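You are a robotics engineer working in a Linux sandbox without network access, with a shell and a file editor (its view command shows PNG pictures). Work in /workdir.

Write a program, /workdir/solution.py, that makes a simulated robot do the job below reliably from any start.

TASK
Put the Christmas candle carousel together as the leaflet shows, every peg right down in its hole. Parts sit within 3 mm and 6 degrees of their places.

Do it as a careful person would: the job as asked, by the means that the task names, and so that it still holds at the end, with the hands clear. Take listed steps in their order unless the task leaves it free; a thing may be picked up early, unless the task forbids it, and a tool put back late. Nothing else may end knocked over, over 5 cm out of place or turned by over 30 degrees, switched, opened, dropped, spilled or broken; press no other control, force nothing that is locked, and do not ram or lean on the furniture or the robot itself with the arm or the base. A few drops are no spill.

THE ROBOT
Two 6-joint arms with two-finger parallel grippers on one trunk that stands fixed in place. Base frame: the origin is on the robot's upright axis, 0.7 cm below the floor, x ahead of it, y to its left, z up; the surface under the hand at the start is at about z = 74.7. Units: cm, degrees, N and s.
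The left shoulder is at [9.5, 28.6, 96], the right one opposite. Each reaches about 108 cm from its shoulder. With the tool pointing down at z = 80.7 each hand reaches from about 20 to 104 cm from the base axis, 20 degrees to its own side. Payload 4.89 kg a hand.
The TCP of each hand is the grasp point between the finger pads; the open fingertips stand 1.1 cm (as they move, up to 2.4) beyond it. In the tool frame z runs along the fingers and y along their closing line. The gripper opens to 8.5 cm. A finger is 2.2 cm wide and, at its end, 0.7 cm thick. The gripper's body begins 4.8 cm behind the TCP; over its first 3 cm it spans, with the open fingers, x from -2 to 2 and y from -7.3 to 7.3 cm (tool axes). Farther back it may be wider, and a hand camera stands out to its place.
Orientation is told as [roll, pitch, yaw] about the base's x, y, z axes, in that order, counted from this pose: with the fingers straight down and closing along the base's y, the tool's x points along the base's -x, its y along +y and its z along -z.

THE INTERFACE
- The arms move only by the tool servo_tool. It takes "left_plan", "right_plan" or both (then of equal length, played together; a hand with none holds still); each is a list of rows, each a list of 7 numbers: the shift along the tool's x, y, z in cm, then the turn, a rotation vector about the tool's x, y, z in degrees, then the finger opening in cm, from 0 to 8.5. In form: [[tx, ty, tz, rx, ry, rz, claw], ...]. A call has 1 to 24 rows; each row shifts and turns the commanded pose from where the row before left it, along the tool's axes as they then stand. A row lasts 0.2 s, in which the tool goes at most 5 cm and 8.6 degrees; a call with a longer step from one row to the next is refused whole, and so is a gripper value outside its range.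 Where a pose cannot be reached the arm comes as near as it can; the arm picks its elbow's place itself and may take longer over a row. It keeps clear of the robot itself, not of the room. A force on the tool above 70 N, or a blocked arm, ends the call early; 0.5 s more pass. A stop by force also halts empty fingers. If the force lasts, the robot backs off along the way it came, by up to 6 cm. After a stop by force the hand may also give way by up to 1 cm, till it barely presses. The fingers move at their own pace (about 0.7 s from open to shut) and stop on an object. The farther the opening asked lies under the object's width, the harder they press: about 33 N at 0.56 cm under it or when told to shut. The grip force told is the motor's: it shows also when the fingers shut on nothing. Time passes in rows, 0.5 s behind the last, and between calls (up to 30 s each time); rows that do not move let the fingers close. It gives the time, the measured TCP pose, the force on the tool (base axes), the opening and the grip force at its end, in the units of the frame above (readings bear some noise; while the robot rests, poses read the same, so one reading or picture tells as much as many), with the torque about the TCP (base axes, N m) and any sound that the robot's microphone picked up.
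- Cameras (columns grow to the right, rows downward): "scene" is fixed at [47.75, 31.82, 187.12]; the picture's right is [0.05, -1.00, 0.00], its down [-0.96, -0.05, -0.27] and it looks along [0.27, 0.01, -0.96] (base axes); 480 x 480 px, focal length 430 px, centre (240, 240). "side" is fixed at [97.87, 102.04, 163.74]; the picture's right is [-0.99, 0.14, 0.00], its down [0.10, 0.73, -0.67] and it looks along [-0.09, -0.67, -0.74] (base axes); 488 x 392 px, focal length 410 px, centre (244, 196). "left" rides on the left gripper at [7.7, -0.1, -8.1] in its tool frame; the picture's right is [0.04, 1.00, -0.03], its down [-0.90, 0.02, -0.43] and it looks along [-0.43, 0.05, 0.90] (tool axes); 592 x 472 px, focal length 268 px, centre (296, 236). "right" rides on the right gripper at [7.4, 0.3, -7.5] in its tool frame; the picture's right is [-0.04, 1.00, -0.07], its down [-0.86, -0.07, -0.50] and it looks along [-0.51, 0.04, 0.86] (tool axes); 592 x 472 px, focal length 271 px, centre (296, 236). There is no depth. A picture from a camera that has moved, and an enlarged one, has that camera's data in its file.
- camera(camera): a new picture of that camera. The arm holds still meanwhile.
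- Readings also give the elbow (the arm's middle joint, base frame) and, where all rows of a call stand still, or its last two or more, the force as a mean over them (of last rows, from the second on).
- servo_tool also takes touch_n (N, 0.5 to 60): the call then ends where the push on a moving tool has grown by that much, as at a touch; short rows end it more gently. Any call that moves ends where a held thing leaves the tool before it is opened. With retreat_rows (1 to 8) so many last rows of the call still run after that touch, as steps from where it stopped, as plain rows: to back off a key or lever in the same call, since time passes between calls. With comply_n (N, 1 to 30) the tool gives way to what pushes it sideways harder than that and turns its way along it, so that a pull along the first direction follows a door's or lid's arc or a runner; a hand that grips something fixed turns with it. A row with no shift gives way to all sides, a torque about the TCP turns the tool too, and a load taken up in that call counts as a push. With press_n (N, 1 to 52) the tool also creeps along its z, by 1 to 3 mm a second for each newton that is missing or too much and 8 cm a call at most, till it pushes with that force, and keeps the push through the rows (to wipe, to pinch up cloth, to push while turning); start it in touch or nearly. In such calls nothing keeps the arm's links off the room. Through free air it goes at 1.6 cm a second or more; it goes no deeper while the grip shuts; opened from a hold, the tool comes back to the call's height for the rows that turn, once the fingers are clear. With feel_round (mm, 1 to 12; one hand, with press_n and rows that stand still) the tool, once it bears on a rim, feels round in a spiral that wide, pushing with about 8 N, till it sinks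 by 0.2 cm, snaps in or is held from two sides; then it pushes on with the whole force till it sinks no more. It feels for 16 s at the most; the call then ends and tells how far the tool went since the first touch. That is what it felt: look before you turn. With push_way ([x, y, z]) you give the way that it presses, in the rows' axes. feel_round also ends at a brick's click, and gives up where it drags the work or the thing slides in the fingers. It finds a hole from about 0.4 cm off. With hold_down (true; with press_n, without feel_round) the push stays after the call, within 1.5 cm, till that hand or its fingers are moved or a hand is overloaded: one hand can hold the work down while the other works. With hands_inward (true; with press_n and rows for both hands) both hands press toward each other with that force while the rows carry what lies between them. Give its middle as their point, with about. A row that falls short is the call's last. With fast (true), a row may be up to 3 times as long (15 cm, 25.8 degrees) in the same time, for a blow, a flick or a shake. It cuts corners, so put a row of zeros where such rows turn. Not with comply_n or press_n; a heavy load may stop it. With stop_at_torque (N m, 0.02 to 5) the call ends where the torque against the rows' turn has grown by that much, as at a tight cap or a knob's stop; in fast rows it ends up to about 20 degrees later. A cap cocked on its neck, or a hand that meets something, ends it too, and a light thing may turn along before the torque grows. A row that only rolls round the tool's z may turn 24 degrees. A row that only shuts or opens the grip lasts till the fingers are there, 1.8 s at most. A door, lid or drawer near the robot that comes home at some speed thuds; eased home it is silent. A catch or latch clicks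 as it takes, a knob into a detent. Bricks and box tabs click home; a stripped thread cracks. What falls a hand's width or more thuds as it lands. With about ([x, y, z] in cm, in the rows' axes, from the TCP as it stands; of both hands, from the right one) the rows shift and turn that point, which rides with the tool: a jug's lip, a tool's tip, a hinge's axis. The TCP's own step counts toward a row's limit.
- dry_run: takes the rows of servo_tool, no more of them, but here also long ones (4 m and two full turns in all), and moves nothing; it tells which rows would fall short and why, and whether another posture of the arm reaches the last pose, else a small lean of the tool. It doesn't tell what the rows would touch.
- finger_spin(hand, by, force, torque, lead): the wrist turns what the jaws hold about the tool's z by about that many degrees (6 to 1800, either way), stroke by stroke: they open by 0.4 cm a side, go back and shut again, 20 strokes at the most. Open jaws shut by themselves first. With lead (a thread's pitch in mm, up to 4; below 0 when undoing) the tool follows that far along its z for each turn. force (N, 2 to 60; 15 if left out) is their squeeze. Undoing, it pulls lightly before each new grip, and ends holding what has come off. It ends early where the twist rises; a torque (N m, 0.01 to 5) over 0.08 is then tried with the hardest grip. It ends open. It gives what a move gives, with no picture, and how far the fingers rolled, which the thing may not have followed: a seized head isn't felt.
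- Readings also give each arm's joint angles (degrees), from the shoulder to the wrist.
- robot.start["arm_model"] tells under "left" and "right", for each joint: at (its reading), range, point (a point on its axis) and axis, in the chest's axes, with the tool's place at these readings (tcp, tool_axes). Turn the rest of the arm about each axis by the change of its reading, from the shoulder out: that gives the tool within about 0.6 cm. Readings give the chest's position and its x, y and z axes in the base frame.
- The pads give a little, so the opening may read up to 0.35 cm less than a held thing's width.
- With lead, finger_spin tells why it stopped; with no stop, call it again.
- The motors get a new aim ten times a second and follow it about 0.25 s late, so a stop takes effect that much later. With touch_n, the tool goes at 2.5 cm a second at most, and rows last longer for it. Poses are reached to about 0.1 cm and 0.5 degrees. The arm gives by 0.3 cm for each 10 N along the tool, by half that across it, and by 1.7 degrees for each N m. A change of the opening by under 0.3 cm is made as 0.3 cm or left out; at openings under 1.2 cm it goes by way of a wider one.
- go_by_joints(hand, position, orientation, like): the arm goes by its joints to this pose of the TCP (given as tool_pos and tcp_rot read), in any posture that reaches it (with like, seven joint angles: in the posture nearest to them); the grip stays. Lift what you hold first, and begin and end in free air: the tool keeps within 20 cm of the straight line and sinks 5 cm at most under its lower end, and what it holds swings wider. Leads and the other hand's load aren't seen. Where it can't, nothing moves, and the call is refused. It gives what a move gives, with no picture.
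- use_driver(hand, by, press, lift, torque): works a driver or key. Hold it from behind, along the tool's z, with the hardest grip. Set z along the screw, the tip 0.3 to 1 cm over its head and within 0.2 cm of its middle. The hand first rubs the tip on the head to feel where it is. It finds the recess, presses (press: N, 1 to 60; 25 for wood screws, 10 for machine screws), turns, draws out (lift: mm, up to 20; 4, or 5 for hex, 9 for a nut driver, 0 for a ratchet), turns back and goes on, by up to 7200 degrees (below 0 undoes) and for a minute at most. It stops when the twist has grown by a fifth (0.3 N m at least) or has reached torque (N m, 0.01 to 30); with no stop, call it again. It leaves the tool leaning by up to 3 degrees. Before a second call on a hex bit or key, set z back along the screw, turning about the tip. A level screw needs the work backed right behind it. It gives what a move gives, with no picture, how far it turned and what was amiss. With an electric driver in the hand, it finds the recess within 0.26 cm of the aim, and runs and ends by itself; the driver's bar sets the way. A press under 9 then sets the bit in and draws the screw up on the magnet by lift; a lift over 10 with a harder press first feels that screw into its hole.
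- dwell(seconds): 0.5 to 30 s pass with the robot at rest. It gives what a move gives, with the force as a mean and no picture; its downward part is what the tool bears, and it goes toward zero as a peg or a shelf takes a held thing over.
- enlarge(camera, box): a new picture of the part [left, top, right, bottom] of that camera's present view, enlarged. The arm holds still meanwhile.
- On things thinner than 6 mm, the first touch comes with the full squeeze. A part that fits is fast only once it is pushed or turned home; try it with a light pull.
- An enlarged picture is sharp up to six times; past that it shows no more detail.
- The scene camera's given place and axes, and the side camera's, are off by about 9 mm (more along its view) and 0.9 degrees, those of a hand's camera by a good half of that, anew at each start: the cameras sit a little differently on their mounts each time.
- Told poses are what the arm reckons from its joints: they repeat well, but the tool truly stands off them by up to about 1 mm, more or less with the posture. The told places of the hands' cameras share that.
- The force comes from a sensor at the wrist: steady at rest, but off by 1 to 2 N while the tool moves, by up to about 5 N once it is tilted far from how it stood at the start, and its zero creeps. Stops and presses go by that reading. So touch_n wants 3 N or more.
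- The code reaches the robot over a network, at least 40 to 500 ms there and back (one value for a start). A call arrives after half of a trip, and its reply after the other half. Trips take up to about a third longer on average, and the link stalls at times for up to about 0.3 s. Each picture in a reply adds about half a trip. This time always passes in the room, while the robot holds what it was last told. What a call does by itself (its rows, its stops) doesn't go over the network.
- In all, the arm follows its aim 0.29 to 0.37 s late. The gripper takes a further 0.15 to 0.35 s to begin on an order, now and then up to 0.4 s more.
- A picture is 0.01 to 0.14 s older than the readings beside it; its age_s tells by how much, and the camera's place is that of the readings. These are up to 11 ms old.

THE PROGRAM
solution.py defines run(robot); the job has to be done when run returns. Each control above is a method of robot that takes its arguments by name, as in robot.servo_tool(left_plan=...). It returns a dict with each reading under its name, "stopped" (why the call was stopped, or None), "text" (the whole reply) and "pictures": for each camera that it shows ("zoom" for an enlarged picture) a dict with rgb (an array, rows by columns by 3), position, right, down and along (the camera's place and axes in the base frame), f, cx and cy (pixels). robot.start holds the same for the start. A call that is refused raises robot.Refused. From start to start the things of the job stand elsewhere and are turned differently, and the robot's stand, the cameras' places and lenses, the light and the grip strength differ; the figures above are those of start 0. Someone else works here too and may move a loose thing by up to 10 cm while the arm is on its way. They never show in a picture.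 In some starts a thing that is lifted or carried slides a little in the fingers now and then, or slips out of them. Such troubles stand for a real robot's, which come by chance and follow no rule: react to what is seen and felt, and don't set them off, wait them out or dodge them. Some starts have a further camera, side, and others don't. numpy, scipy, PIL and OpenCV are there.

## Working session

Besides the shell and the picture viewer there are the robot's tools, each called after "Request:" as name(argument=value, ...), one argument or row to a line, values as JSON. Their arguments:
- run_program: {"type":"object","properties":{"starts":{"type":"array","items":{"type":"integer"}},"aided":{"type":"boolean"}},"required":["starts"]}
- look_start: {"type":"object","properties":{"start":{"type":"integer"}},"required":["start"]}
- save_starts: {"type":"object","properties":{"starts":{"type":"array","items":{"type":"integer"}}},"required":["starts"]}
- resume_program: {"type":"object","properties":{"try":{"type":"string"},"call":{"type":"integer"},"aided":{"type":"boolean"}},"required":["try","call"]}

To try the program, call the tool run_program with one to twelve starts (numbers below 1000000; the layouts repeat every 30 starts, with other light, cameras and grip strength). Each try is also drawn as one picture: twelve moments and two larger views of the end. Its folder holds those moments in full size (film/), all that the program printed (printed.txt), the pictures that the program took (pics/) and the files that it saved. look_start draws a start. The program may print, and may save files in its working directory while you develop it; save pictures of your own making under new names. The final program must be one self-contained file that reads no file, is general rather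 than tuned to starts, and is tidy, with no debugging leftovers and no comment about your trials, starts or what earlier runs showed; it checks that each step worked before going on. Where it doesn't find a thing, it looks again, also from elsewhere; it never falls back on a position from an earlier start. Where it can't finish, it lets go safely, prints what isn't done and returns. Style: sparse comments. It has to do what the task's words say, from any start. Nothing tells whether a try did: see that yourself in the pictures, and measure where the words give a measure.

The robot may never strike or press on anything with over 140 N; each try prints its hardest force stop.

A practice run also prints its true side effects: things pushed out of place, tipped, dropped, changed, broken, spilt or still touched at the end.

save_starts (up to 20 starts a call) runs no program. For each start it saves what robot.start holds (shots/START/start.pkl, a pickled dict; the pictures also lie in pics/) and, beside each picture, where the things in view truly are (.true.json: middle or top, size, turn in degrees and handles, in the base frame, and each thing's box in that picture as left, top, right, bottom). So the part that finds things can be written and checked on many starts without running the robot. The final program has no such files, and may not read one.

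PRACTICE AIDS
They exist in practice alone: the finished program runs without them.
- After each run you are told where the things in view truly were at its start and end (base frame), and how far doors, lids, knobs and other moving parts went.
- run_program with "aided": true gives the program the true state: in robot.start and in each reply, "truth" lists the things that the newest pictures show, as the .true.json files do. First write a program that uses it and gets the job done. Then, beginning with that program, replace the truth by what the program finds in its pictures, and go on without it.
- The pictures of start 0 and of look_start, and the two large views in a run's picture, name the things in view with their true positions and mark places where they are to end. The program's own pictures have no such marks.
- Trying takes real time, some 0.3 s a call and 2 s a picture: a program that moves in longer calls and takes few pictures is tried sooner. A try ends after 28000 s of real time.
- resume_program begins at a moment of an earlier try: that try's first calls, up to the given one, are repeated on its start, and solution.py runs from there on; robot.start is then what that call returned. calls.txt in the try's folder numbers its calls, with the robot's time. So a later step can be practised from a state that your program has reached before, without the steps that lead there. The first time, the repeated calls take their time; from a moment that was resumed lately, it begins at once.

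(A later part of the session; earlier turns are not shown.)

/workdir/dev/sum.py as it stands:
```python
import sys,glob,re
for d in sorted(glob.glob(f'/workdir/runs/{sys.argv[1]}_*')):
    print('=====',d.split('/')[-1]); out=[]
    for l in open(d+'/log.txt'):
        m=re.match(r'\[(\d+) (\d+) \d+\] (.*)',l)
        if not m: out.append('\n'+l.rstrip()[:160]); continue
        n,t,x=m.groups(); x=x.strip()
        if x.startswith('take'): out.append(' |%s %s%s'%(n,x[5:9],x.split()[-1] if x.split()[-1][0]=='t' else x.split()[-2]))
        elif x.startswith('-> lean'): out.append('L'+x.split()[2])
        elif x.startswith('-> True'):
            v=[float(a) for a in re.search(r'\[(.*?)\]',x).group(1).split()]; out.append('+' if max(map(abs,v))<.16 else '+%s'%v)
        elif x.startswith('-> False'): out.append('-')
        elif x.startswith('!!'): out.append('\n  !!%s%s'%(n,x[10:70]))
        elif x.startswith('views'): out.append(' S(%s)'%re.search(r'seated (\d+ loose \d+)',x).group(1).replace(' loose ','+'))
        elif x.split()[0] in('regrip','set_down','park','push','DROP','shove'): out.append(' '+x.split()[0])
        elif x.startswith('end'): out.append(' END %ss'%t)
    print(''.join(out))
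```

```bash
cd /workdir && cat src/f_plan.py
```

```text
# ---------------------------------------------------------------- choosing grips

# Where each part is held: the lowest height for a fingertip, the band that the pads bear on, and its width.
BANDS = {"turntable": [(12.6, 10.4, 16.4, 0.56), (6.5, 5, 9.75, 1.33)], "pillar": [(8.4, 9.1, 11.04, 1.5)],
         "tree": [(1.27, 1.54, 2.43, 2.38)], "holder": [(1.62, 1.7, 2.685, 1.91)], "candle": [(3.2, 3, 5.66, 1.34)],
         "roof": [(1.2, 1.3, 2.4, 2.68)], "fan": [(2.75, 2.85, 3.87, 1.5)]}
# Further bands, good only for shifting a part.
HANDLES = {"turntable": [(0.2, 1.21, 1.82, 6.54)], "pillar": [(4.4, 5, 7, 1.44)], "candle": [(0, 0.3, 3.7, 1.34)],
           "tree": [(0.2, 1.54, 2.43, 2.38), (-1.35, 0.3, 0.96, 0.76)], "holder": [(-1.35, 0.2, 0.96, 0.76), (-0.7, 0.2, 0.96, 0.76)]}
# For parts that are not round: the turn after which they look the same, and the sides from which they are gripped.
SYMMETRY = {"roof": (90, (22.5, 67.5)), "fan": (36, (0, 12, 24))}


class Grip:
    """A pose of the tool in a part's frame."""

    def __init__(self, T, width, contact, cost):
        self.T, self.width, self.contact, self.cost = T, width, contact, cost


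@lru_cache(maxsize=None)
def grips(shape, shifting):
    """The best grips at each lean of the tool against the part's axis, with the fingertips more or less far past it."""
    found, sides = [], (0,) if shape.kind in ROUND else SYMMETRY[shape.kind][1]
    bands, surface = BANDS[shape.kind] + HANDLES.get(shape.kind, []) * shifting, np.vstack([shape.points, shape.skin])
    for (floor, low, high, width), lean in itertools.product(np.multiply(bands, shape.scale), range(-175, 181, 5)):
        R, band = turn([0, lean, 0]) @ DOWNWARD, np.outer(np.arange(low, high, 0.05), UP)
        tips = grid(np.arange(-2.4, 2.5, 0.1), [0], floor + 1.1 * abs(R[0, 2]) + np.array([0, 0.5, 1.5]))
        x, _, z = np.moveaxis((band - tips[:, None]) @ R, -1, 0)
        touching = (abs(x) < 0.95) & (-3.6 < z) & (z < -0.15)
        contact = touching.sum(1) * 0.05
        off_middle = abs((x * touching).sum(1)) / (touching.sum(1) + 1e-6)
        cost = 3 * (1 - np.minimum(contact / min(high - low, 2), 1)) + 0.5 * off_middle + 0.1 * (tips[:, 2] - floor)
        past = tips[:, 0] * np.sign(R[0, 2]) + 1.1 * abs(R[2, 2])
        cost = np.where(contact > 0.45, cost + np.maximum(1.1 - past, 0), np.inf)
        for i in {np.where(past < most, cost, np.inf).argmin() for most in (0.55, 0.75, 1, 1.3, 9)}:
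            T = pose(tips[i] - R[:, 2] * fingertip(width), R)
            pieces = gripper(round(width * 10)).pieces[:4] + gripper(round((width + ROOM_TO_TAKE) * 10)).pieces[4:]
            if np.isfinite(cost[i]) and not any(p.contains(apply(inverse(T), surface), 0.8 if k > 3 else -0.08) for k, p in enumerate(pieces)):
                found += [Grip(spun(a) @ T, width, contact[i], cost[i]) for a in sides]
    return found


def alike(shape, T):
    """Poses in which the part fills the same space as in T."""
    if shape.kind not in ROUND:
        return np.array([T @ spun(a) for a in range(0, 360, SYMMETRY[shape.kind][0])])
    poses = np.array([T @ spun(bearing(T[2]) + a) for a in range(0, 360, 10)])
    return np.concatenate([poses, poses @ shape.flip]) if shape.kind == "pillar" else poses


def awkwardness(arm, poses, grip):
    """What each tool pose costs the arm, obstacles aside; inf where it can't be had."""
    angles, spare, joints = arm.posture(poses)
    spare = np.minimum(spare, arm.posture(shifted(poses, UP * 7))[1])
    tilt = angle(poses[:, :3, 2], -UP)
    possible = (spare > 0.65) & (tilt < 76) & (abs(angles[:, 1:]) < (70, 66, 165)).all(1)
    possible &= (abs(poses[:, 2, 1]) * (grip.contact + 0.8) < 0.45) & (span(joints[:, 1] - arm.shoulder) > 24)
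    return np.where(possible, (tilt / 35) ** 2 + (angles[:, 3] / 200) ** 2 + 0.2 * np.maximum(3 - spare, 0), np.inf)


def best_pose(arm, terrain, poses, grip, room):
    """The cost of the best of the tool poses that can be reached from above, and its number."""
    costs = awkwardness(arm, poses, grip)
    crowding = np.zeros(len(poses))
    for lift in (0, 10, 13, 16):
        lifted = shifted(poses, UP * lift)
        i = np.flatnonzero(np.isfinite(costs) & ((lift == 0) | (arm.posture(lifted)[1] < 0.6)))
        if len(i):
            gaps = terrain.gaps(arm.body(arm.within_reach(lifted[i], inverse(grip.T)[:3, 3]), grip.width + room))
            crowding[i] = np.maximum(crowding[i], np.array([np.inf, 9, 3.5, 1, 0.25, 0])[(gaps > 0.12).sum(1)])
    costs += crowding
    return costs.min(), costs.argmin()


def easiest(arm, terrain, poses, room):
    """Of the poses for the held part, the one that is easiest to bring about, or None."""
    grip = Grip(inverse(arm.held.T), arm.width, 0, 0)
    cost, k = best_pose(arm, terrain, poses @ grip.T, grip, room) if len(poses) else (np.inf, 0)
    return poses[k] if np.isfinite(cost) else None


def pushing_pose(arm, terrain, frame, choices, width, yaw):
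    """The best pose for a push along the frame's x, with the fingertips behind a spot of the first choice that serves."""
    tips = np.vstack([piece.points[1::2] for piece in gripper(round(width * 10)).pieces[:2]])
    attitudes = [turn([0, lean, 0]) @ turn(UP * a) @ DOWNWARD for a, lean in grid([yaw, yaw + 180], range(-55, 56, 5))]
    for spots in choices:
        poses = np.array([frame @ pose(spot - ((tips @ R[0]).max(), (tips @ R[1]).mean(), (tips @ R[2]).min()), R)
                          for R in attitudes for spot in spots])
        cost, k = best_pose(arm, terrain, poses, Grip(np.eye(4), width, 0, 0), 0)
        if np.isfinite(cost):
            return poses[k]
    return None


def best_moves(arm, shape, sources, targets):
    """For each source and target, both a pose and its terrain: the cost of that move, the grip and the pose it refers to."""
    sites, options = sources + targets, grips(shape, targets[0] is sources[0])
    ends = [alike(shape, T) for T, _ in sites]
    least = np.array([[awkwardness(arm, poses @ grip.T, grip).min() for grip in options] for poses in ends])

    @lru_cache(maxsize=None)
    def end_cost(e, g):
        room = ROOM_TO_TAKE if e < len(sources) else ROOM_TO_LEAVE
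        return best_pose(arm, sites[e][1], ends[e] @ options[g].T, options[g], room)

    costs, moves = np.full((len(sources), len(targets)), np.inf), {}
    for i, j in np.ndindex(costs.shape):
        bounds = least[i] + least[len(sources) + j] + [grip.cost for grip in options]
        for g in np.argsort(bounds):
            if bounds[g] >= costs[i, j]:
                break
            cost, k = end_cost(i, g)
            if cost < costs[i, j] and cost + end_cost(len(sources) + j, g)[0] + options[g].cost < costs[i, j]:
                costs[i, j] = cost + end_cost(len(sources) + j, g)[0] + options[g].cost
                moves[i, j] = options[g], ends[i][k]
    return costs, moves
```

```bash
cd /workdir && sed -n 1,330p src/h_job.py
```

```text
# ---------------------------------------------------------------- the job

PARKED, HELPER_PARKED = pose((36, 66, 108), DOWNWARD), pose((45, -38, 109), DOWNWARD)
# Survey views in the mat's frame: the point looked at, the eye, and the hand's turn.
SURVEY = (((15, -4, 0), (8, 26, 42), -88), ((-25, -4, 0), (-20, 24, 42), -88), ((-25, -4, 0), (-48, 4, 44), -28),
          ((18, 0, 0), (-12, -4, 42), -48), ((-22, 0, 0), (-6, -6, 46), -158))
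# Views round the base, for finding the camera's error: bearing, distance, height, and the hand's turn.
CIRCUIT = ((90, 19, 33, -90), (180, 6, 34, -150), (180, 26, 31, 0), (-130, 20, 34, 100))
# For a change of grip: how far up each part the right hand's fingers come, and its width there.
FEET = {"turntable": (0.85, 0.93), "pillar": (2.1, 1.5), "tree": (0.82, 0.76), "holder": (0.82, 0.76), "candle": (2, 1.34)}
HOPS = [np.zeros(3), *heading(np.array([0, 180, 60, 240, 120, 300])) * 0.22]
PATIENCE = 6


def around(point, radius):
    return point + grid([-radius, radius], [-radius, radius], [0])


class Job:
    def __init__(self, robot):
        self.arm, self.helper = Arm(robot, "left"), Arm(robot, "right")
        self.wrist = Camera(robot, "left", self.arm)
        self.observer = Camera(robot, "right", self.helper, 0.06)
        self.scene = Camera(robot, "scene", doubt=0.06)
        self.bench, self.top, self.lookout, self.bad_spots = None, None, None, []

    def terrain(self, *without, raised=0):
        things = self.bench.things + [self.lookout, self.helper.hand]
        return Terrain([thing for thing in things if thing not in without], self.bench.floor + raised)

    def post_helper(self):
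        """Sends the right hand to its lookout, and notes the space that the left arm has to leave it."""
        for aside in range(30):
            target, eye = apply(self.bench.mat.T, [(-18, -3, 12), (-77, -17 - aside, 31)])
            ahead, right = unit(target - eye), unit(np.cross(UP, target - eye))
            tool = pose(eye, np.c_[right, np.cross(ahead, right), ahead]) @ inverse(self.observer.mount)
            if span(self.helper.posture(tool)[2][1] - self.helper.shoulder) > 17:
                break
        self.lookout = Thing(Shape("lookout", [("grey", lathe((-30, 13), (-5, 13), (6, 9)))]), tool)
        self.helper.go(tool)

    def look_from(self, target, eye, yaw, terrain):
        """Takes the hand's camera as near to the eye point as is free and within reach."""
        for _ in range(80):
            R = swing(-UP, target - eye) @ turn(UP * yaw) @ DOWNWARD @ turn([0, 12, 0])
            goal = pose(eye - R @ self.wrist.mount[:3, 3], R)
            angles, spare, _ = self.arm.posture(goal)
            if spare < 1:
                eye = eye - heading(angles[0])
            elif abs(angles[3]) > 160:
                yaw -= 10 * np.sign(angles[3])
            elif terrain.gaps(self.arm.body(goal[None], 8.5))[0, -1] < 2:
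                eye = eye + UP
            else:
                return self.arm.travel(goal, terrain, 8.5)
        raise Setback("there is no free point of view")

    def overviews(self, terrain, each=lambda: None):
        """Views of the whole table from the hand's camera, never twice from quite the same places."""
        mat, views = self.bench.mat.T, []
        for target, eye, yaw in SURVEY:
            self.look_from(apply(mat, target), apply(mat, eye + RANDOM.uniform(-3, 3, 3) * [1, 1, 0]), yaw + bearing(mat[:3, 0]), terrain)
            views.append(self.wrist.shoot(zoom=2))
            each()
        return views

    def work_area(self):
        return apply(self.bench.mat.T, grid([-58, 50], [-28, 24], [-1, 14]))

    def get_acquainted(self):
        """Finds everything for the first time and corrects the three cameras by the base's holes."""
        guess = 77.5
        self.helper.go(HELPER_PARKED)
        self.arm.travel(PARKED, Terrain([], guess + 16))
        self.wrist.error = self.scene.error = self.observer.error = np.eye(4)
        top = self.scene.shoot(zoom=3)
        holes = find_holes(top, guess)
        if holes is None:
            raise Setback("the base is not found")
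        rough = self.bench = Bench(*board_guess(top, holes, guess))
        rough.find_mat([top])
        rough.find_leaflet([top])
        self.post_helper()
        above_all = self.terrain(raised=20 if rough.leaflet else 28)
        middle, close_ups = rough.base.T[:3, 3], []

        def close_up():
            close_ups.append(self.wrist.shoot(apply(rough.base.T, around(0, 10.5))))

        views = self.overviews(above_all, close_up)
        outward = bearing(middle - self.arm.shoulder)
        for way, distance, height, yaw in CIRCUIT:
            self.look_from(middle, middle + heading(outward + way) * distance + UP * height, outward + yaw, above_all)
            close_up()
        self.wrist.error, board, scale = calibrate(close_ups, rough.base.T, rough.scale)
        bench = self.bench = Bench(board, scale)
        drift = levelled(board) @ inverse(rough.base.T)
        views = [view.moved(view.T @ self.wrist.error) for view in views]
        bench.mat = Thing(bench.shapes["mat"], drift @ rough.mat.T)
        fit(bench.mat, views, [bench.base], (1.5, 1, 0.6, 0.35, 0.2), (2, 2, 1, 0, 0, 5))
        views.append(realigned(top.moved(drift @ top.T), joined(bench.fixtures)))
        bench.find_leaflet(views)
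        side = self.observer.shoot(self.work_area(), 3)
        views.append(realigned(side, joined([bench.mat, bench.base])))
        bench.find_parts(views)
        everything = joined(bench.things)
        for camera, raw, view in ((self.scene, top, views[-2]), (self.observer, side, views[-1])):
            camera.error = inverse(raw.T) @ aligned(view, everything).T
        self.top = views[-2]

    def survey(self):
        bench = self.bench
        self.arm.travel(PARKED, self.terrain())
        self.top = self.scene.shoot(self.work_area(), 3)
        views = [self.top, self.observer.shoot(self.work_area(), 3)]
        views += self.overviews(self.terrain(raised=22))
        bench.find_base(views)
        bench.find_parts(views)

    # ------------------------------------------------------------ taking a part and putting it down

    def find_grip(self, part, target=None, without=()):
        """The grip that suits the part and its target, if any, and the pose of the part that it refers to; or None."""
        source = part.T, self.terrain(part, *without)
        return best_moves(self.arm, part.shape, [source], [target or source])[1].get((0, 0))

    def plan_grip(self, part, target):
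        move = self.find_grip(part, target)
        if not move:
            raise Setback(f"the {part.kind} can't be gripped as it lies")
        grip, part.T = move
        return grip

    def examine(self, part, tool):
        """Finds the part anew from the side of the fingers that are to take it; gives the views."""
        arm, bench = self.arm, self.bench
        aside = unit(tool[:3, 1] * [1, 1, 0])
        aside *= 1 if aside @ (arm.shoulder - part.centre) > 0 else -1
        eye = part.centre + (0.55 * aside + 0.83 * UP) * (22 + part.shape.radius)
        self.look_from(part.centre, eye, arm.posture(tool)[0] @ [1, 0, 0, 1], self.terrain())
        everything = np.vstack([t.points for t in [bench.carousel] + bench.loose])
        views = [self.wrist.shoot(np.vstack([part.points, around(part.centre, 9)])), self.observer.shoot(everything)]
        fit(part, views, bench.things + [arm.hand, self.helper.hand], play=(0.1, 0.1, 0.1, 25, 25, 25))
        if not self.helper.held and not bench.fresh:
            bench.check(views, arm.hand)
        bench.fresh = False
        if part.support < 0.3:
            raise Setback(f"the {part.kind} does not lie as expected")
        return views

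    def take(self, part, target=None):
        """Looks at the part twice and grips it."""
        arm, bench = self.arm, self.bench
        grip = self.plan_grip(part, target)
        views = self.examine(part, part.T @ grip.T)
        grip = self.plan_grip(part, target)
        goal = part.T @ grip.T
        hover = min(part.points[:, 2].max() - apply(goal, gripper(round(grip.width * 10)).points)[:, 2].min(), 5) + 1
        arm.travel(shifted(goal, UP * hover), self.terrain(), grip.width + ROOM_TO_TAKE)
        views.append(self.wrist.shoot(np.vstack([part.points, around(part.centre, 4)])))
        others = [t for t in bench.things if t is not part] + [self.helper.hand]
        fit(part, views, others)
        twin = Thing(part.shape, part.T)
        fit(twin, views[-1:], others, (0.25,), (0.1, 0.1, 0.1, 1, 1, 1))
        if twin.shown > 0.15 and twin.support < 0.25:
            raise Setback(f"the {part.kind} is no longer where it was")
        goal = part.T @ grip.T
        arm.creep(shifted(goal, UP * (hover - 0.4)))
        grip.cost += 1.5
        if arm.creep(goal, 0.5, touch_n=6):
            if arm.tool[2, 3] > goal[2, 3] + 0.4:
                raise Setback("the fingers met something")
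            arm.creep(shifted(arm.tool, UP * 0.15))
        arm.seize(part, grip.width)
        grip.cost -= 1.5
        bench.loose.remove(part)

    def set_down(self, arm, avoid=()):
        """Puts the held part on a free spot the way it lay before, or else back where it was."""
        part = Thing(arm.held.shape, arm.origin)
        foot = np.r_[part.centre[:2], part.points[:, 2].min()]
        spots, room = self.bench.free_spots(self.top, [*avoid, *self.bad_spots])
        room -= span(part.points - foot).max()
        worth = np.minimum(room, 5) - 0.2 * np.maximum(abs(span(spots - self.arm.shoulder) - 68), 12)
        worth += 0.25 * np.minimum(span(spots - self.lookout.T[:3, 3]), 24)
        best = np.argsort(-worth - 100 * (room > 0.5))[:min((room > 0.5).sum(), 1200):40]
        poses = [pose(spot) @ spun(a) @ shifted(part.T, -foot) for spot in spots[best] for a in range(0, 360, 45)]
        terrain = self.terrain() if arm is self.arm else Terrain(self.bench.things + [self.arm.hand], self.bench.floor)
        goal = easiest(arm, terrain, shifted(np.reshape(poses, (-1, 4, 4)), UP * 0.1), ROOM_TO_TAKE)
        part.T = part.T if goal is None else goal
        self.bad_spots.append(part)
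        arm.travel(shifted(part.T @ inverse(arm.held.T), UP * 2), terrain)
        arm.creep(shifted(arm.tool, -UP * 3), 0.3, touch_n=4)
        self.bad_spots.pop()
        self.bench.loose.append(arm.let_go())

    def park(self, part, avoid=()):
        former = Thing(part.shape, part.T)
        self.take(part)
        if part.kind == "holder" and part.axis[2] < -0.6:
            self.arm.origin = pose(part.T[:3, 3], turn([0, 100, 0]) @ turn(UP * 180 * (self.arm.held.T[2, 0] < 0)))
        self.set_down(self.arm, [former, *avoid])

    def make_room(self, part):
        """Shifts a part that can't be put in from where it lies, or else a neighbour that is in the way."""
        if self.find_grip(part):
            return self.park(part)
        near = sorted(self.bench.loose, key=lambda other: norm(other.points - part.centre).min())[:4]
        if self.find_grip(part, without=near):
            for other in filter(self.find_grip, near):
                return self.park(other)
        if not self.shove(part, [part]) and not self.shove(part, self.bench.loose):
            raise Setback(f"the {part.kind} can't be gripped")

    def push(self, thing, goal, tool, width, slack):
        """Pushes the thing to its goal from a pose that is slack behind it, or else clears a part out of the way."""
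        arm, ahead = self.arm, heading(bearing((goal - thing.T)[:3, 3]))
        step = (goal @ inverse(thing.T) @ tool - tool)[:3, 3] + ahead * slack
        corners = apply(spun(bearing(step)), grid([1, span(step) + 0.5], [-0.7, 0.7], [0]))
        lane = Thing(Shape("lane", [("grey", np.vstack(thing.points + corners[:, None]))]))
        body = np.vstack(arm.body(np.linspace(tool, shifted(tool, step), 8), width))
        for part in [part for part in self.bench.loose if part is not thing]:
            if Terrain([lane], 0).height(part.points).any() or Terrain([part], 0).gaps(body)[1] < 0.12:
                return self.park(part, [lane, Thing(gripper(85), tool)])
        arm.travel(shifted(tool, UP * 2.5), self.terrain(), width)
        if arm.creep(tool, 0.5, touch_n=6) or arm.creep(shifted(tool, step), 0.5, touch_n=18):
            raise Setback(f"the {thing.kind} can't be pushed on")
        arm.creep(shifted(arm.tool, -ahead))
        thing.T = goal
        self.survey()

    def shove(self, part, without):
        """Pushes a part out of a tight place, along the racks or the base's edges; tells whether there was a way."""
        bench, terrain = self.bench, self.terrain(*without)
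        core = apply(part.T, np.outer(np.linspace(0.1, 0.9, 12) * part.shape.height, UP))
        ways = [bearing(thing.T[:3, 0]) + a for thing in (bench.mat, bench.base) for a in range(0, 360, 90)]
        for distance, way in grid(range(3, 24, 2), ways):
            ahead = heading(way)
            lane = np.vstack(np.linspace(core, core + ahead * distance, 12))
            if (terrain.height(lane) > lane[:, 2]).any():
                continue
            frame = pose(core[np.argmin(core @ ahead)]) @ spun(way)
            rear, _, foot = apply(inverse(frame), part.points).min(0)
            spots = [grid([rear - 1.3], np.linspace(-1, 1, 11), [foot + height]) for height in (0.3, 0.7)]
            tool = pushing_pose(self.arm, terrain.swept(ahead * distance), frame, spots, 0, 90)
            there = Thing(part.shape, shifted(part.T, ahead * (distance - 1.5)))
            if tool is not None and self.find_grip(there, without=without):
                self.push(part, shifted(part.T, ahead * distance), tool, 0, 1)
                return True
        return False

    def find_held(self, views, others):
        """Finds the held part in the fingers anew, also if it has slid."""
        arm, others = self.arm, others + [self.arm.hand]
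        part, steady = arm.load, arm.load
        slides = [offset(part.T @ pose(part.shape.centre), nudged(arm.tool, step) @ arm.held.T @ pose(part.shape.centre))
                  for step in grid([0, -0.6, 0.6], [0], [0, 0.7, -0.7], [0], [0, -10, 10], [0])]
        refit(part, views, others, slides, 0.6, play=(0.5, 0.1, 0.5, 0.7, 10, 1) if part.kind in ROUND else FREE)
        fit(steady, views, others, (0.25, 0.2), (0.1, 0.1, 0.1, 0.5, 0.7, 0.5))
        if steady.support > part.support - 0.12 and norm(steady.centre - arm.load.centre) < 0.2:
            part = steady
        if part.support < 0.2:
            raise Setback(f"the {part.kind} is not seen in the fingers")
        arm.held.T = inverse(arm.tool) @ part.T

    # ------------------------------------------------------------ changing the grip

    def station(self, kind, back):
        """Where a part is held for a change of grip, and the right hand that far back from holding it."""
        shoulder = self.helper.shoulder * [1, 1, 0]
        way = bearing(apply(self.bench.mat.T, (-28, 3, 0)) - shoulder)
        reach, width = np.multiply(FEET[kind], self.bench.scale)
        place = pose(shoulder + heading(way) * 79 + UP * (self.bench.floor + 32), Arm.attitude(way, 109, 0, 0))
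        return place, Thing(gripper(round((width + ROOM_TO_TAKE) * 10)), place @ pose(UP * (reach - fingertip(width) - back)))

    def station_site(self, kind):
        place, hand = self.station(kind, 1.5)
        return place, Terrain(self.bench.things + [hand], self.bench.floor)

    def regrip(self, target):
        """Gives the held part to the right hand, foot first, and takes it back in a way that suits the target."""
        arm, helper, kind = self.arm, self.helper, self.arm.held.kind
        place, terrain = self.station_site(kind)
        place = easiest(arm, terrain, alike(arm.held.shape, place), ROOM_TO_LEAVE)
        if place is None:
            raise Setback(f"the {kind} can't be handed over as it is held")
        width, way = FEET[kind][1] * self.bench.scale, self.station(kind, 0)[0][:3, 2]
        arm.travel(shifted(place @ inverse(arm.held.T), way * 10), self.terrain())
        helper.claw = width + ROOM_TO_TAKE
        helper.go(self.station(kind, 8)[1].T, self.station(kind, 4)[1].T)
        arm.go(place @ inverse(arm.held.T))
        shown = np.vstack([arm.load.points, around(arm.load.centre, 5)])
        self.find_held([self.wrist.shoot(shown), self.observer.shoot(shown)], [helper.hand])
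        arm.creep(place @ inverse(arm.held.T))
        if helper.creep(self.station(kind, 0)[1].T, 0.4, touch_n=5):
            helper.creep(shifted(helper.tool, -way * 0.2))
        helper.seize(arm.load, width, 0.6)
        helper.origin = pose(place[:3, 3], DOWNWARD)
        part = arm.let_go()
        self.bench.loose.append(part)
        self.take(part, target)
        helper.let_go()
        self.recall_helper()

    def recall_helper(self):
        helper = self.helper
        if norm(offset(helper.aim, self.lookout.T)) > 0.1:
            helper.go(helper.aim @ pose(-UP * (8 if helper.aim[2, 2] > -0.9 else 20)), self.lookout.T)

    # ------------------------------------------------------------ putting a part in

    def measure(self, seat):
        """Finds the carousel and the held part anew."""
        arm, bench = self.arm, self.bench
        carousel, part = bench.carousel, arm.load
        shown = np.vstack([part.points, around(apply(bench.base.T, seat[:3, 3] * [1, 1, 0]), 7)])
        near, side = self.wrist.shoot(shown), self.observer.shoot(shown)
        fit(carousel, [near], bench.loose + [part], play=(0.3, 0.3, 0.04, 0, 0, 1))
        if carousel.shown > 0.03 and carousel.support < 0.3:
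            return bench.find_base([self.observer.shoot(self.work_area(), 3), self.wrist.shoot()], [part, arm.hand])
        bench.base.T = carousel.T
        side = aligned(side, carousel, bench.loose + [part, arm.hand], reaches=(0.4, 0.2), play=(0.15, 0.15, 0.15, 0, 0, 0))
        self.find_held([near, side], bench.loose + [carousel])

    def tool_over(self, seat, shift):
        return self.bench.base.T @ shifted(seat, shift) @ inverse(self.arm.held.T)

    def line_up(self, seat, height):
        """Brings the held part to that height over its seat; gives the seat as turned to suit the hand, or None."""
        arm, base = self.arm, self.bench.base
```

```bash
cd /workdir && sed -n 331,700p src/h_job.py
```

```text
        for _ in range(5):
            terrain = self.terrain()
            turned = easiest(arm, terrain, alike(arm.held.shape, shifted(base.T @ seat, UP * 0.15)), ROOM_TO_LEAVE)
            if turned is None:
                break
            turned = inverse(base.T) @ shifted(turned, -UP * 0.15)
            arm.travel(self.tool_over(turned, UP * height), terrain)
            self.measure(seat)
            miss = offset(arm.tool, self.tool_over(turned, UP * height))
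            if norm(miss[:3]) < 0.6 and norm(miss[3:]) < 5:
                return turned
        return None

    def press_in(self, seat, depth, hops):
        """Lowers the held part till it stops, at each hop in turn; tells whether it went right down."""
        arm = self.arm

        def lower(hop, force):
            arm.creep(self.tool_over(seat, hop - UP * (0.3 + 0.03 * force)), 0.25, touch_n=force)
            return (inverse(self.bench.base.T) @ arm.load.T)[2, 3] - seat[2, 3]

        left = depth
        for hop in hops:
            arm.creep(self.tool_over(seat, hop + UP * (left + 0.4)))
            left = lower(hop, 6)
            if 0.2 < left < min(depth, 1.3) - 0.4:
                left = lower(hop, 20)
            if left < 0.25:
                return True
        return False

    def put_in(self, place):
        arm, bench, kind = self.arm, self.bench, place[0]
        seat, depth = bench.seat(place), STEPS[kind][2] * bench.scale
        for hops in (HOPS[:1], HOPS, HOPS):
            turned = self.line_up(seat, depth + 1.3)
            if turned is None and kind in FEET:
                self.regrip((bench.base.T @ seat, self.terrain()))
            elif turned is None:
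                break
            elif self.press_in(turned, depth, hops):
                bench.seated[place] = turned
                return arm.let_go()
            else:
                arm.creep(self.tool_over(turned, UP * (depth + 1.3)))
        raise Setback(f"the {kind} does not go in")

    def add_part(self):
        """Puts in a part of the first open step, so that the hard parts keep the easy places."""
        bench = self.bench
        kind = bench.open_places[0][0]
        strays = [part for part in bench.loose if bench.on_base(part)]
        parts = [part for part in strays or bench.loose if part.kind == kind]
        if len(parts) < len(strays):
            return self.make_room(max(strays, key=lambda part: part.centre[2]))
        if not parts:
            raise Setback(f"a {kind} is not found")
        places, terrain = [place for place in bench.open_places if place[0] == kind], self.terrain(*strays)
        targets = [(bench.base.T @ bench.seat(place), terrain) for place in places]
        station = [self.station_site(kind)] if kind in FEET else []
        costs = best_moves(self.arm, bench.shapes[kind], [(p.T, self.terrain(p)) for p in parts] + station, targets + station)[0]
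        direct = costs[:len(parts), :len(places)]
        costs = np.minimum(direct, costs[:-1, -1:] + costs[-1:, :-1]) if station else direct
        pairs = [pair for pair in zip(*linear_sum_assignment(np.minimum(costs, 100))) if np.isfinite(costs[pair])]
        if not pairs:
            return self.make_room(parts[RANDOM.integers(len(parts))])
        i, j = min(pairs, key=lambda pair: costs[pair] - 0.1 * norm(targets[pair[1]][0][:3, 3] - self.arm.shoulder))
        if costs[i, j] < direct[i, j]:
            self.take(parts[i], station[0])
            self.regrip(targets[j])
        else:
            self.take(parts[i], targets[j])
        self.put_in(places[j])

    # ------------------------------------------------------------ bringing the base within reach

    def misplacement(self, T):
        """How far the holes of a base at that pose lie beyond easy reach and beyond the mat."""
        holes = apply(T, PATTERN * self.bench.scale)
        far = span(holes - self.arm.shoulder).max() - 86.5
        overhang = abs(apply(inverse(self.bench.mat.T), holes)[:, 1]).max() - 12 * self.bench.scale
        return np.hypot(max(far, 0), max(overhang, 0))

    def move_base(self):
        """Pushes the base by one edge, if that brings it to a clearly better place; tells whether it did anything."""
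        arm, bench, base = self.arm, self.bench, self.bench.base
        rise = UP * (bench.mat.T[2, 3] + 1.92 * bench.scale - base.T[2, 3])
        mat, fixed = Terrain([bench.mat], bench.floor), self.terrain(*bench.loose)
        least, plan = self.misplacement(base.T) - 1.3, None
        for side in [base.T @ spun(a) for a in range(0, 360, 90) if least > 0]:
            spots = [grid(-9.47 * bench.scale - np.array([1, 1.8]), [0], [-depth]) for depth in (1.1, 0.55)]
            tool = pushing_pose(arm, fixed, side, spots, 8.5, 0)
            for distance in range(1, 18 if tool is not None else 0):
                there = shifted(levelled(side), rise) @ pose([distance, 0, 0])
                if mat.gaps(apply(there, base.shape.skin))[1] < -0.3:
                    break
                if self.misplacement(there) + 0.05 * distance < least:
                    least, plan = self.misplacement(there) + 0.05 * distance, (side, tool, distance, there)
        if not plan:
            return False
        side, tool, distance, there = plan
        fingers = apply(inverse(side) @ tool, gripper(85).skin)
        slack = -8.93 * bench.scale - fingers[fingers[:, 2] < 0, 0].max()
        self.push(base, there @ inverse(side) @ base.T, tool, 8.5, slack)
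        return True

    # ------------------------------------------------------------ the whole

    def free_hands(self):
        if self.helper.held and self.arm.held:
            self.helper.let_go()
        if self.helper.held:
            self.bench.loose.pop()
            self.arm.travel(PARKED, self.terrain())
            self.set_down(self.helper)
        self.recall_helper()
        if self.arm.held:
            self.set_down(self.arm)

    def advance(self):
        """Looks at everything, then builds on till the roof is due or all is in; tells whether all was seen done."""
        if self.top:
            self.free_hands()
            self.survey()
        else:
            self.get_acquainted()
        bench = self.bench
        if not bench.open_places:
            return True
        for _ in range(8):
            if not self.move_base():
                break
        progress = [len(bench.seated)]
        while progress.count(progress[-1]) < 5:
            self.add_part()
            progress.append(len(bench.seated))
            if not bench.open_places or bench.open_places[0][0] == "roof":
                break
        return False


def run(robot):
    job, done = Job(robot), False
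    record, patience = 0, PATIENCE
    while patience and not done:
        try:
            done = job.advance()
        except (Setback, robot.Refused) as setback:
            print("Looking again:", setback)
        seated = len(job.bench.seated) if job.top else 0
        record, patience = max(record, seated), PATIENCE if seated > record else patience - 1
    for _ in range(3 if job.top else 0):
        try:
            job.free_hands()
            job.arm.travel(PARKED, job.terrain())
            break
        except (Setback, robot.Refused) as setback:
            print("The hands are not clear yet:", setback)
    missing = [kind for kind, _ in (job.bench.open_places if job.top else PLACES)]
    print("The carousel is complete." if done else "Not done: " + (", ".join(missing) or "the last check"))
```

```bash
cd /workdir && cat src/g_bench.py && cat dev/log.py && cat dev/x_drop.py && cat s.sh && ls runs* -d | head; ls
```

```text
# ---------------------------------------------------------------- what lies on the table

# The leaflet's steps: where on the base each kind of part goes, how high its foot ends, and how far it slides in.
STEPS = {"turntable": (HOLES["turntable"], -1.01, 1.01), "pillar": (HOLES["pillar"], -0.96, 0.96),
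         "tree": (HOLES["tree"], -0.96, 0.96), "holder": (HOLES["holder"], -0.96, 0.96),
         "candle": (HOLES["holder"], 0.41, 1.32), "roof": ([(0, 0)], 10.08, 5.56), "fan": ([(0, 0)], 14.25, 1.39)}
PLACES = [(kind, (*at, height)) for kind, (holes, height, _) in STEPS.items() for at in holes]
TELLTALES = {"roof": "red", "fan": "red", "turntable": "red", "tree": "green", "candle": "red", "holder": "brass", "pillar": "wood"}


class Bench:
    """The things on the table as last seen."""

    def __init__(self, board, scale):
        self.scale = scale
        self.shapes = {kind: Shape(kind, pieces, scale) for kind, pieces in SHAPES.items()}
        self.base = Thing(self.shapes["base"], board)
        self.mat = self.leaflet = None
        self.loose, self.seated, self.groups = [], {}, {}
        self.fresh = False

    @property
    def floor(self):
        return self.mat.T[2, 3] - 1.15 * self.scale

    @property
    def mounted(self):
        return [Thing(self.shapes[kind], self.base.T @ T) for (kind, _), T in self.seated.items()]

    @property
    def fixtures(self):
        return [t for t in (self.base, self.mat, self.leaflet) if t]

    @property
    def things(self):
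        return self.fixtures + self.mounted + self.loose

    @property
    def carousel(self):
        key = frozenset(self.seated)
        if key not in self.groups:
            self.groups = {key: joined([self.base] + self.mounted).shape}
        return Thing(self.groups[key], self.base.T)

    @property
    def open_places(self):
        return [place for place in PLACES if place not in self.seated]

    def seat(self, place):
        return pose(np.multiply(place[1], self.scale))

    def find_mat(self, views):
        centres = self.base.T[:3, 3] + RANDOM.uniform([-17, -17, -1.4], [17, 17, -1.2], (150000, 3))
        guesses = level_guesses(centres, RANDOM.uniform(0, 360, len(centres)))
        found = search(self.shapes["mat"], guesses, views, [], self.base.T[2, 3] - 5, play=FLAT)
        if not found:
            raise Setback("the mat is not found")
        self.mat = found[0]

    def find_leaflet(self, views):
        centres = apply(self.mat.T, RANDOM.uniform([-60, -55, 12.2], [30, -18, 12.4], (120000, 3)))
        guesses = level_guesses(centres, bearing(self.mat.T[:3, 0]) + RANDOM.normal(0, 20, len(centres)))
        found = search(Shape("leaflet", LEAFLET), guesses, views, [], self.floor - 1, play=FLAT)
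        self.leaflet = found[0] if found else self.leaflet

    def find_base(self, views, others=()):
        """Follows the base, also if it has been shifted."""
        carousel, others = self.carousel, [*others, *self.loose]
        fit(carousel, views, others, play=(2, 2, 0.5, 3, 3, 5))
        if carousel.support < 0.4:
            centres = self.base.centre + RANDOM.uniform([-14, -14, 0], [14, 14, 0], (60000, 3))
            guesses = level_guesses(centres, bearing(self.base.T[:3, 0]) + RANDOM.uniform(-45, 45, len(centres)))
            for base in climb(self.base.shape, guesses, views, 4, True):
                other = Thing(carousel.shape, base.T)
                carousel = other if fit(other, views, others) > carousel.mark else carousel
        if carousel.support < 0.25:
            raise Setback("the base is not found")
        self.base.T = levelled(carousel.T) if angle(carousel.axis, UP) < 1 else carousel.T

    def find_seated(self, views):
        """Looks at each place in the carousel, the top ones first."""
        for place in PLACES[::-1]:
            known = place in self.seated
            part = Thing(self.shapes[place[0]], self.base.T @ self.seated.pop(place, self.seat(place)))
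            spins = grid([0], [0], [0], [0], [0], [0, 12, 24] if part.kind == "fan" else [0])
            refit(part, views, self.things, spins, 0.5, play=(0.1, 0.1, 0.3, 2, 2, 25))
            if (part.support > (0.25 if known else 0.5)) if part.shown > 0.4 else known:
                self.note_if_seated(part)

    def note_if_seated(self, part):
        for place in [place for place in PLACES if place[0] == part.kind]:
            ideal = Thing(part.shape, self.base.T @ self.seat(place))
            tilt, spin = angle(ideal.axis, part.axis), bearing((inverse(ideal.T) @ part.T)[:3, 0])
            upright = tilt < 8 or part.kind == "pillar" and tilt > 172
            square = part.kind != "roof" or abs((spin + 45) % 90 - 45) < 6
            if upright and square and norm(ideal.centre - part.centre) < 0.55:
                self.seated[place] = self.seat(place) @ spun(spin * (part.kind == "fan"))
                return True
        return False

    def find_parts(self, views):
        """Keeps the parts that still show where they were, looks for the others, and tells seated from loose."""
        self.loose = [part for part in self.loose if fit(part, views, self.things) > 0.5 and not self.note_if_seated(part)]
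        self.find_seated(views)
        space = apply(self.mat.T, grid(np.arange(-62, 62, 0.5), np.arange(-36, 32, 0.5), np.arange(-0.5, 5, 0.8)))
        levels = self.floor + np.array([0, 0, 1.15, 1.15, 1.35, 3.07]) * self.scale
        for kind, colour in TELLTALES.items():
            missing = len(STEPS[kind][0]) - sum(thing.kind == kind for thing in self.things)
            if missing > 0:
                free = space[Terrain([t for t in self.things[2:] if t.T[2, 3] < self.floor + 9], 0).height(space) == 0]
                guesses = colour_guesses(self.shapes[kind], colour, views, free, levels, 300000 if kind == "pillar" else 50000)
                found = search(self.shapes[kind], guesses, views, self.things, self.floor, missing)
                self.loose += [part for part in found if not self.note_if_seated(part)]
        self.fresh = True

    def on_base(self, part):
        return abs(apply(inverse(self.base.T), part.points)[:, :2]).max(1).min() < 8.2 * self.scale

    def free_spots(self, top, avoid=()):
        """Points on the mat and the bare table, and the room round each."""
        plan = grid(np.arange(-64, 64, 0.5), np.arange(-32, 32, 0.5), [-1.15])
        points = apply(self.mat.T, plan)
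        tints = unit(top.look_up(cv2.medianBlur(top.rgb, 9), points))
        points[:, 2] = Terrain([*self.things, *avoid], self.floor).height(points)
        low = (points[:, 2] < self.floor + 0.05) & (top.look_up(top.valid, points) > 0)
        table = low & (norm(tints - np.median(tints[low & (abs(plan[:, :2]) < (46, 17)).all(1)], 0)) < 0.07)
        mat = abs(points[:, 2] - self.mat.T[2, 3]) < 0.05
        return points, sum(ndimage.distance_transform_edt(np.pad(level.reshape(256, 128), 1), 0.5) for level in (table, mat))[1:-1, 1:-1].ravel()

    def check(self, views, hand):
        """Makes sure that whatever the views show well is still where it was."""
        things = self.things
        for thing in things:
            if thing.kind in TELLTALES or thing is self.base:
                twin = Thing(thing.shape, thing.T)
                fit(twin, views, [t for t in things if t is not thing] + [hand], (0.3,), (0.15, 0.15, 0.15, 1, 1, 1))
                if twin.shown > 0.6 and twin.support < 0.15:
                    raise Setback(f"the {thing.kind} is no longer where it was")




# ======== dev logging
import time as _t, pickle as _p, os as _os, traceback as _tb, sys as _sys
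np.set_printoptions(suppress=True,linewidth=200,precision=2)
_S=dict(n=0,t=0,v=0,f=None,t0=_t.time(),depth=0,truth=None,recent=[])
def _log(*a):
    if _S['f'] is None: _S['f']=open('log.txt','w')
    print('[%d %.0f %.0f]'%(_S['n'],_S['t'],_t.time()-_S['t0']),*a,file=_S['f'],flush=True)
class _R:
    def __init__(s,r): s._r=r; s.start=r.start; s.Refused=r.Refused
    def __getattr__(s,name):
        def f(**k):
            o=getattr(s._r,name)(**k); _S['n']+=1; _S['t']=o.get('time_s') or _S['t']
            if o.get('truth'): _S['truth']=o['truth']
            if name=='servo_tool' and (o['stopped'] or len(k)>1): _log('   servo',{a:b for a,b in k.items() if 'plan' not in a},(o['stopped'] or '')[:18],'F',o[list(k)[0][:-4]+'ft_force'],'w',o[list(k)[0][:-4]+'width'])
            if o.get('stopped') and o['stopped'][30:60] not in _S.setdefault('said',set()): _S['said'].add(o['stopped'][30:60]); _log('   FULL',o['stopped'])
            _S['last']=o.get('text')
            return o
        return f
def _d(x):
    if isinstance(x,Thing): return '%s@%s t%.0f'%(x.kind,x.centre.round(1),angle(x.axis,UP))
    if isinstance(x,Grip): return 'grip(lean %.0f c%.1f cost%.1f)'%(angle(x.T[:3,2],-UP),x.contact,x.cost)
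    if isinstance(x,(bool,np.bool_,str,type(None))): return str(x)
    return ''
def _wrap(cls,name,after=None):
    old=getattr(cls,name)
    def f(self,*a,**k):
        _log(name,*[_d(x) for x in a])
        try: r=old(self,*a,**k)
        except Setback as e:
            if not hasattr(e,'told'): e.told=1; _log('!! SETBACK',e,_S['last'].replace('\n',' ') if 'short' in str(e) else '')
            raise
        if after: after(self,r,*a)
        return r
    setattr(cls,name,f)
_shoot=Camera.shoot
def _sh(self,*a,**k):
    v=_shoot(self,*a,**k); _S['v']+=1; _os.makedirs('views',exist_ok=True); n=_S['v']; _S['recent']=[x for x in _S['recent'][-20:]]+[(v.rgb,n)]
    j=_S['job']; b=j.bench
    _p.dump(dict(jpg=cv2.imencode('.jpg',v.rgb,[cv2.IMWRITE_JPEG_QUALITY,97,cv2.IMWRITE_JPEG_SAMPLING_FACTOR,cv2.IMWRITE_JPEG_SAMPLING_FACTOR_444])[1],valid=cv2.imencode('.png',v.valid)[1],T=v.T,f=v.f,centre=v.centre,doubt=v.doubt,cam=self.name,error=self.error,call=_S['n'],tool=j.arm.tool,width=j.arm.width,truth=_S['truth'],
       scale=b and b.scale,things=b and [(t.kind,t.T) for t in b.things],seated=b and b.seated,held=j.arm.held and (j.arm.held.kind,j.arm.held.T)),open('views/%03d.pkl'%n,'wb'))
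    return v
Camera.shoot=_sh
def _ids(views): return [next((n for r,n in _S['recent'] if r is v.rgb),0) for v in views]
def _fitlog(name):
    old=globals()[name]
    def f(thing,views,*a,**k):
        who=_sys._getframe(1).f_code.co_name; T0=thing.T; c0=thing.centre; r=old(thing,views,*a,**k)
        if who in('take','measure','get_acquainted','find_base','aligned','examine','find_held') or (who=='check' and thing.shown>.3 and thing.support<.3):
            _log('   fit',who,thing.kind,_ids(views),'d',thing.centre-c0,offset(T0,thing.T)[3:].round(1),'sup %.2f shown %.2f'%(thing.support,thing.shown))
            _p.dump((_S['n'],who,thing.kind,thing.T,_ids(views),[v.T for v in views]),open('fits.pkl','ab'))
        return r
    globals()[name]=f
_fitlog('fit'); _fitlog('refit')
_wrap(Bench,'find_parts',lambda s,r,V:(_log('   views',_ids(V),'scale %.3f'%s.scale,_d(s.base),'mat z %.2f'%s.mat.T[2,3],'seated',len(s.seated),'loose',len(s.loose),'; '.join('%s m%.2f'%(_d(t),t.mark) for t in s.loose)),_p.dump(dict(scale=s.scale,ids=_ids(V),Ts=[v.T for v in V],things=[(t.kind,t.T) for t in s.things],seated=s.seated),open('survey%d.pkl'%_S['n'],'wb'))))
_wrap(Job,'take',lambda s,r,*a:_log('   -> lean %.0f'%angle(s.arm.held.T[:3,2],-UP),'w',s.arm.width,'q',s.arm.posture(s.arm.tool)[0].round()))
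_wrap(Job,'press_in',lambda s,r,seat,*a:_log('   ->',r,'off',(inverse(s.bench.base.T)@s.arm.tool@s.arm.held.T)[:3,3]-seat[:3,3],'q',s.arm.posture(s.arm.tool)[0].round()))
for _n in ('survey','move_base','regrip','set_down','park','shove','push'):
    if hasattr(Job,_n): _wrap(Job,_n)
_wrap(Arm,'seize',lambda s,r,*a:_log('   ',s.side,'w',s.width,'F',s.force))
_init=Job.__init__
def _ji(s,r): _S['job']=s; _init(s,r)
Job.__init__=_ji
_run=run
def run(robot):
    _p.dump({k:v for k,v in robot.start.items()},open('start.pkl','wb'))
    try: _run(_R(robot))
    except Exception: _log(_tb.format_exc()); print(_tb.format_exc()[-400:])
    _log('end cpu %.0f'%_t.process_time())

_rng=np.random.default_rng(); _take=Job.take; _left=dict(QUOTA)
def _tk(self,part,target=None):
    _take(self,part,target)
    if not self.helper.held and target and _left.get(part.kind,0)>0 and angle(part.axis,UP)%170<10 and _rng.random()<CHANCE:
        _left[part.kind]-=1; a=self.arm; _log('DROP'); h=_rng.uniform(3,9)
        a.go(shifted(a.aim,UP*h+np.r_[_rng.uniform(-.9,.9,2),0])@pose(R=turn(_rng.uniform(-4,4,3)))); a.held=None; a.grip(a.width+1)
        raise Setback('test drop')
Job.take=_tk
python3 /workdir/dev/sum.py $1 | sed -E 's/\|[0-9]+ (pill|cand|tree|hold)t([0-9]|180|179)L[0-9]+\+ /./g'
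runs
build.sh
dev
mont.py
pics
rect.py
runs
s.sh
shots
solution.py
src
start0
tr.py
v
```

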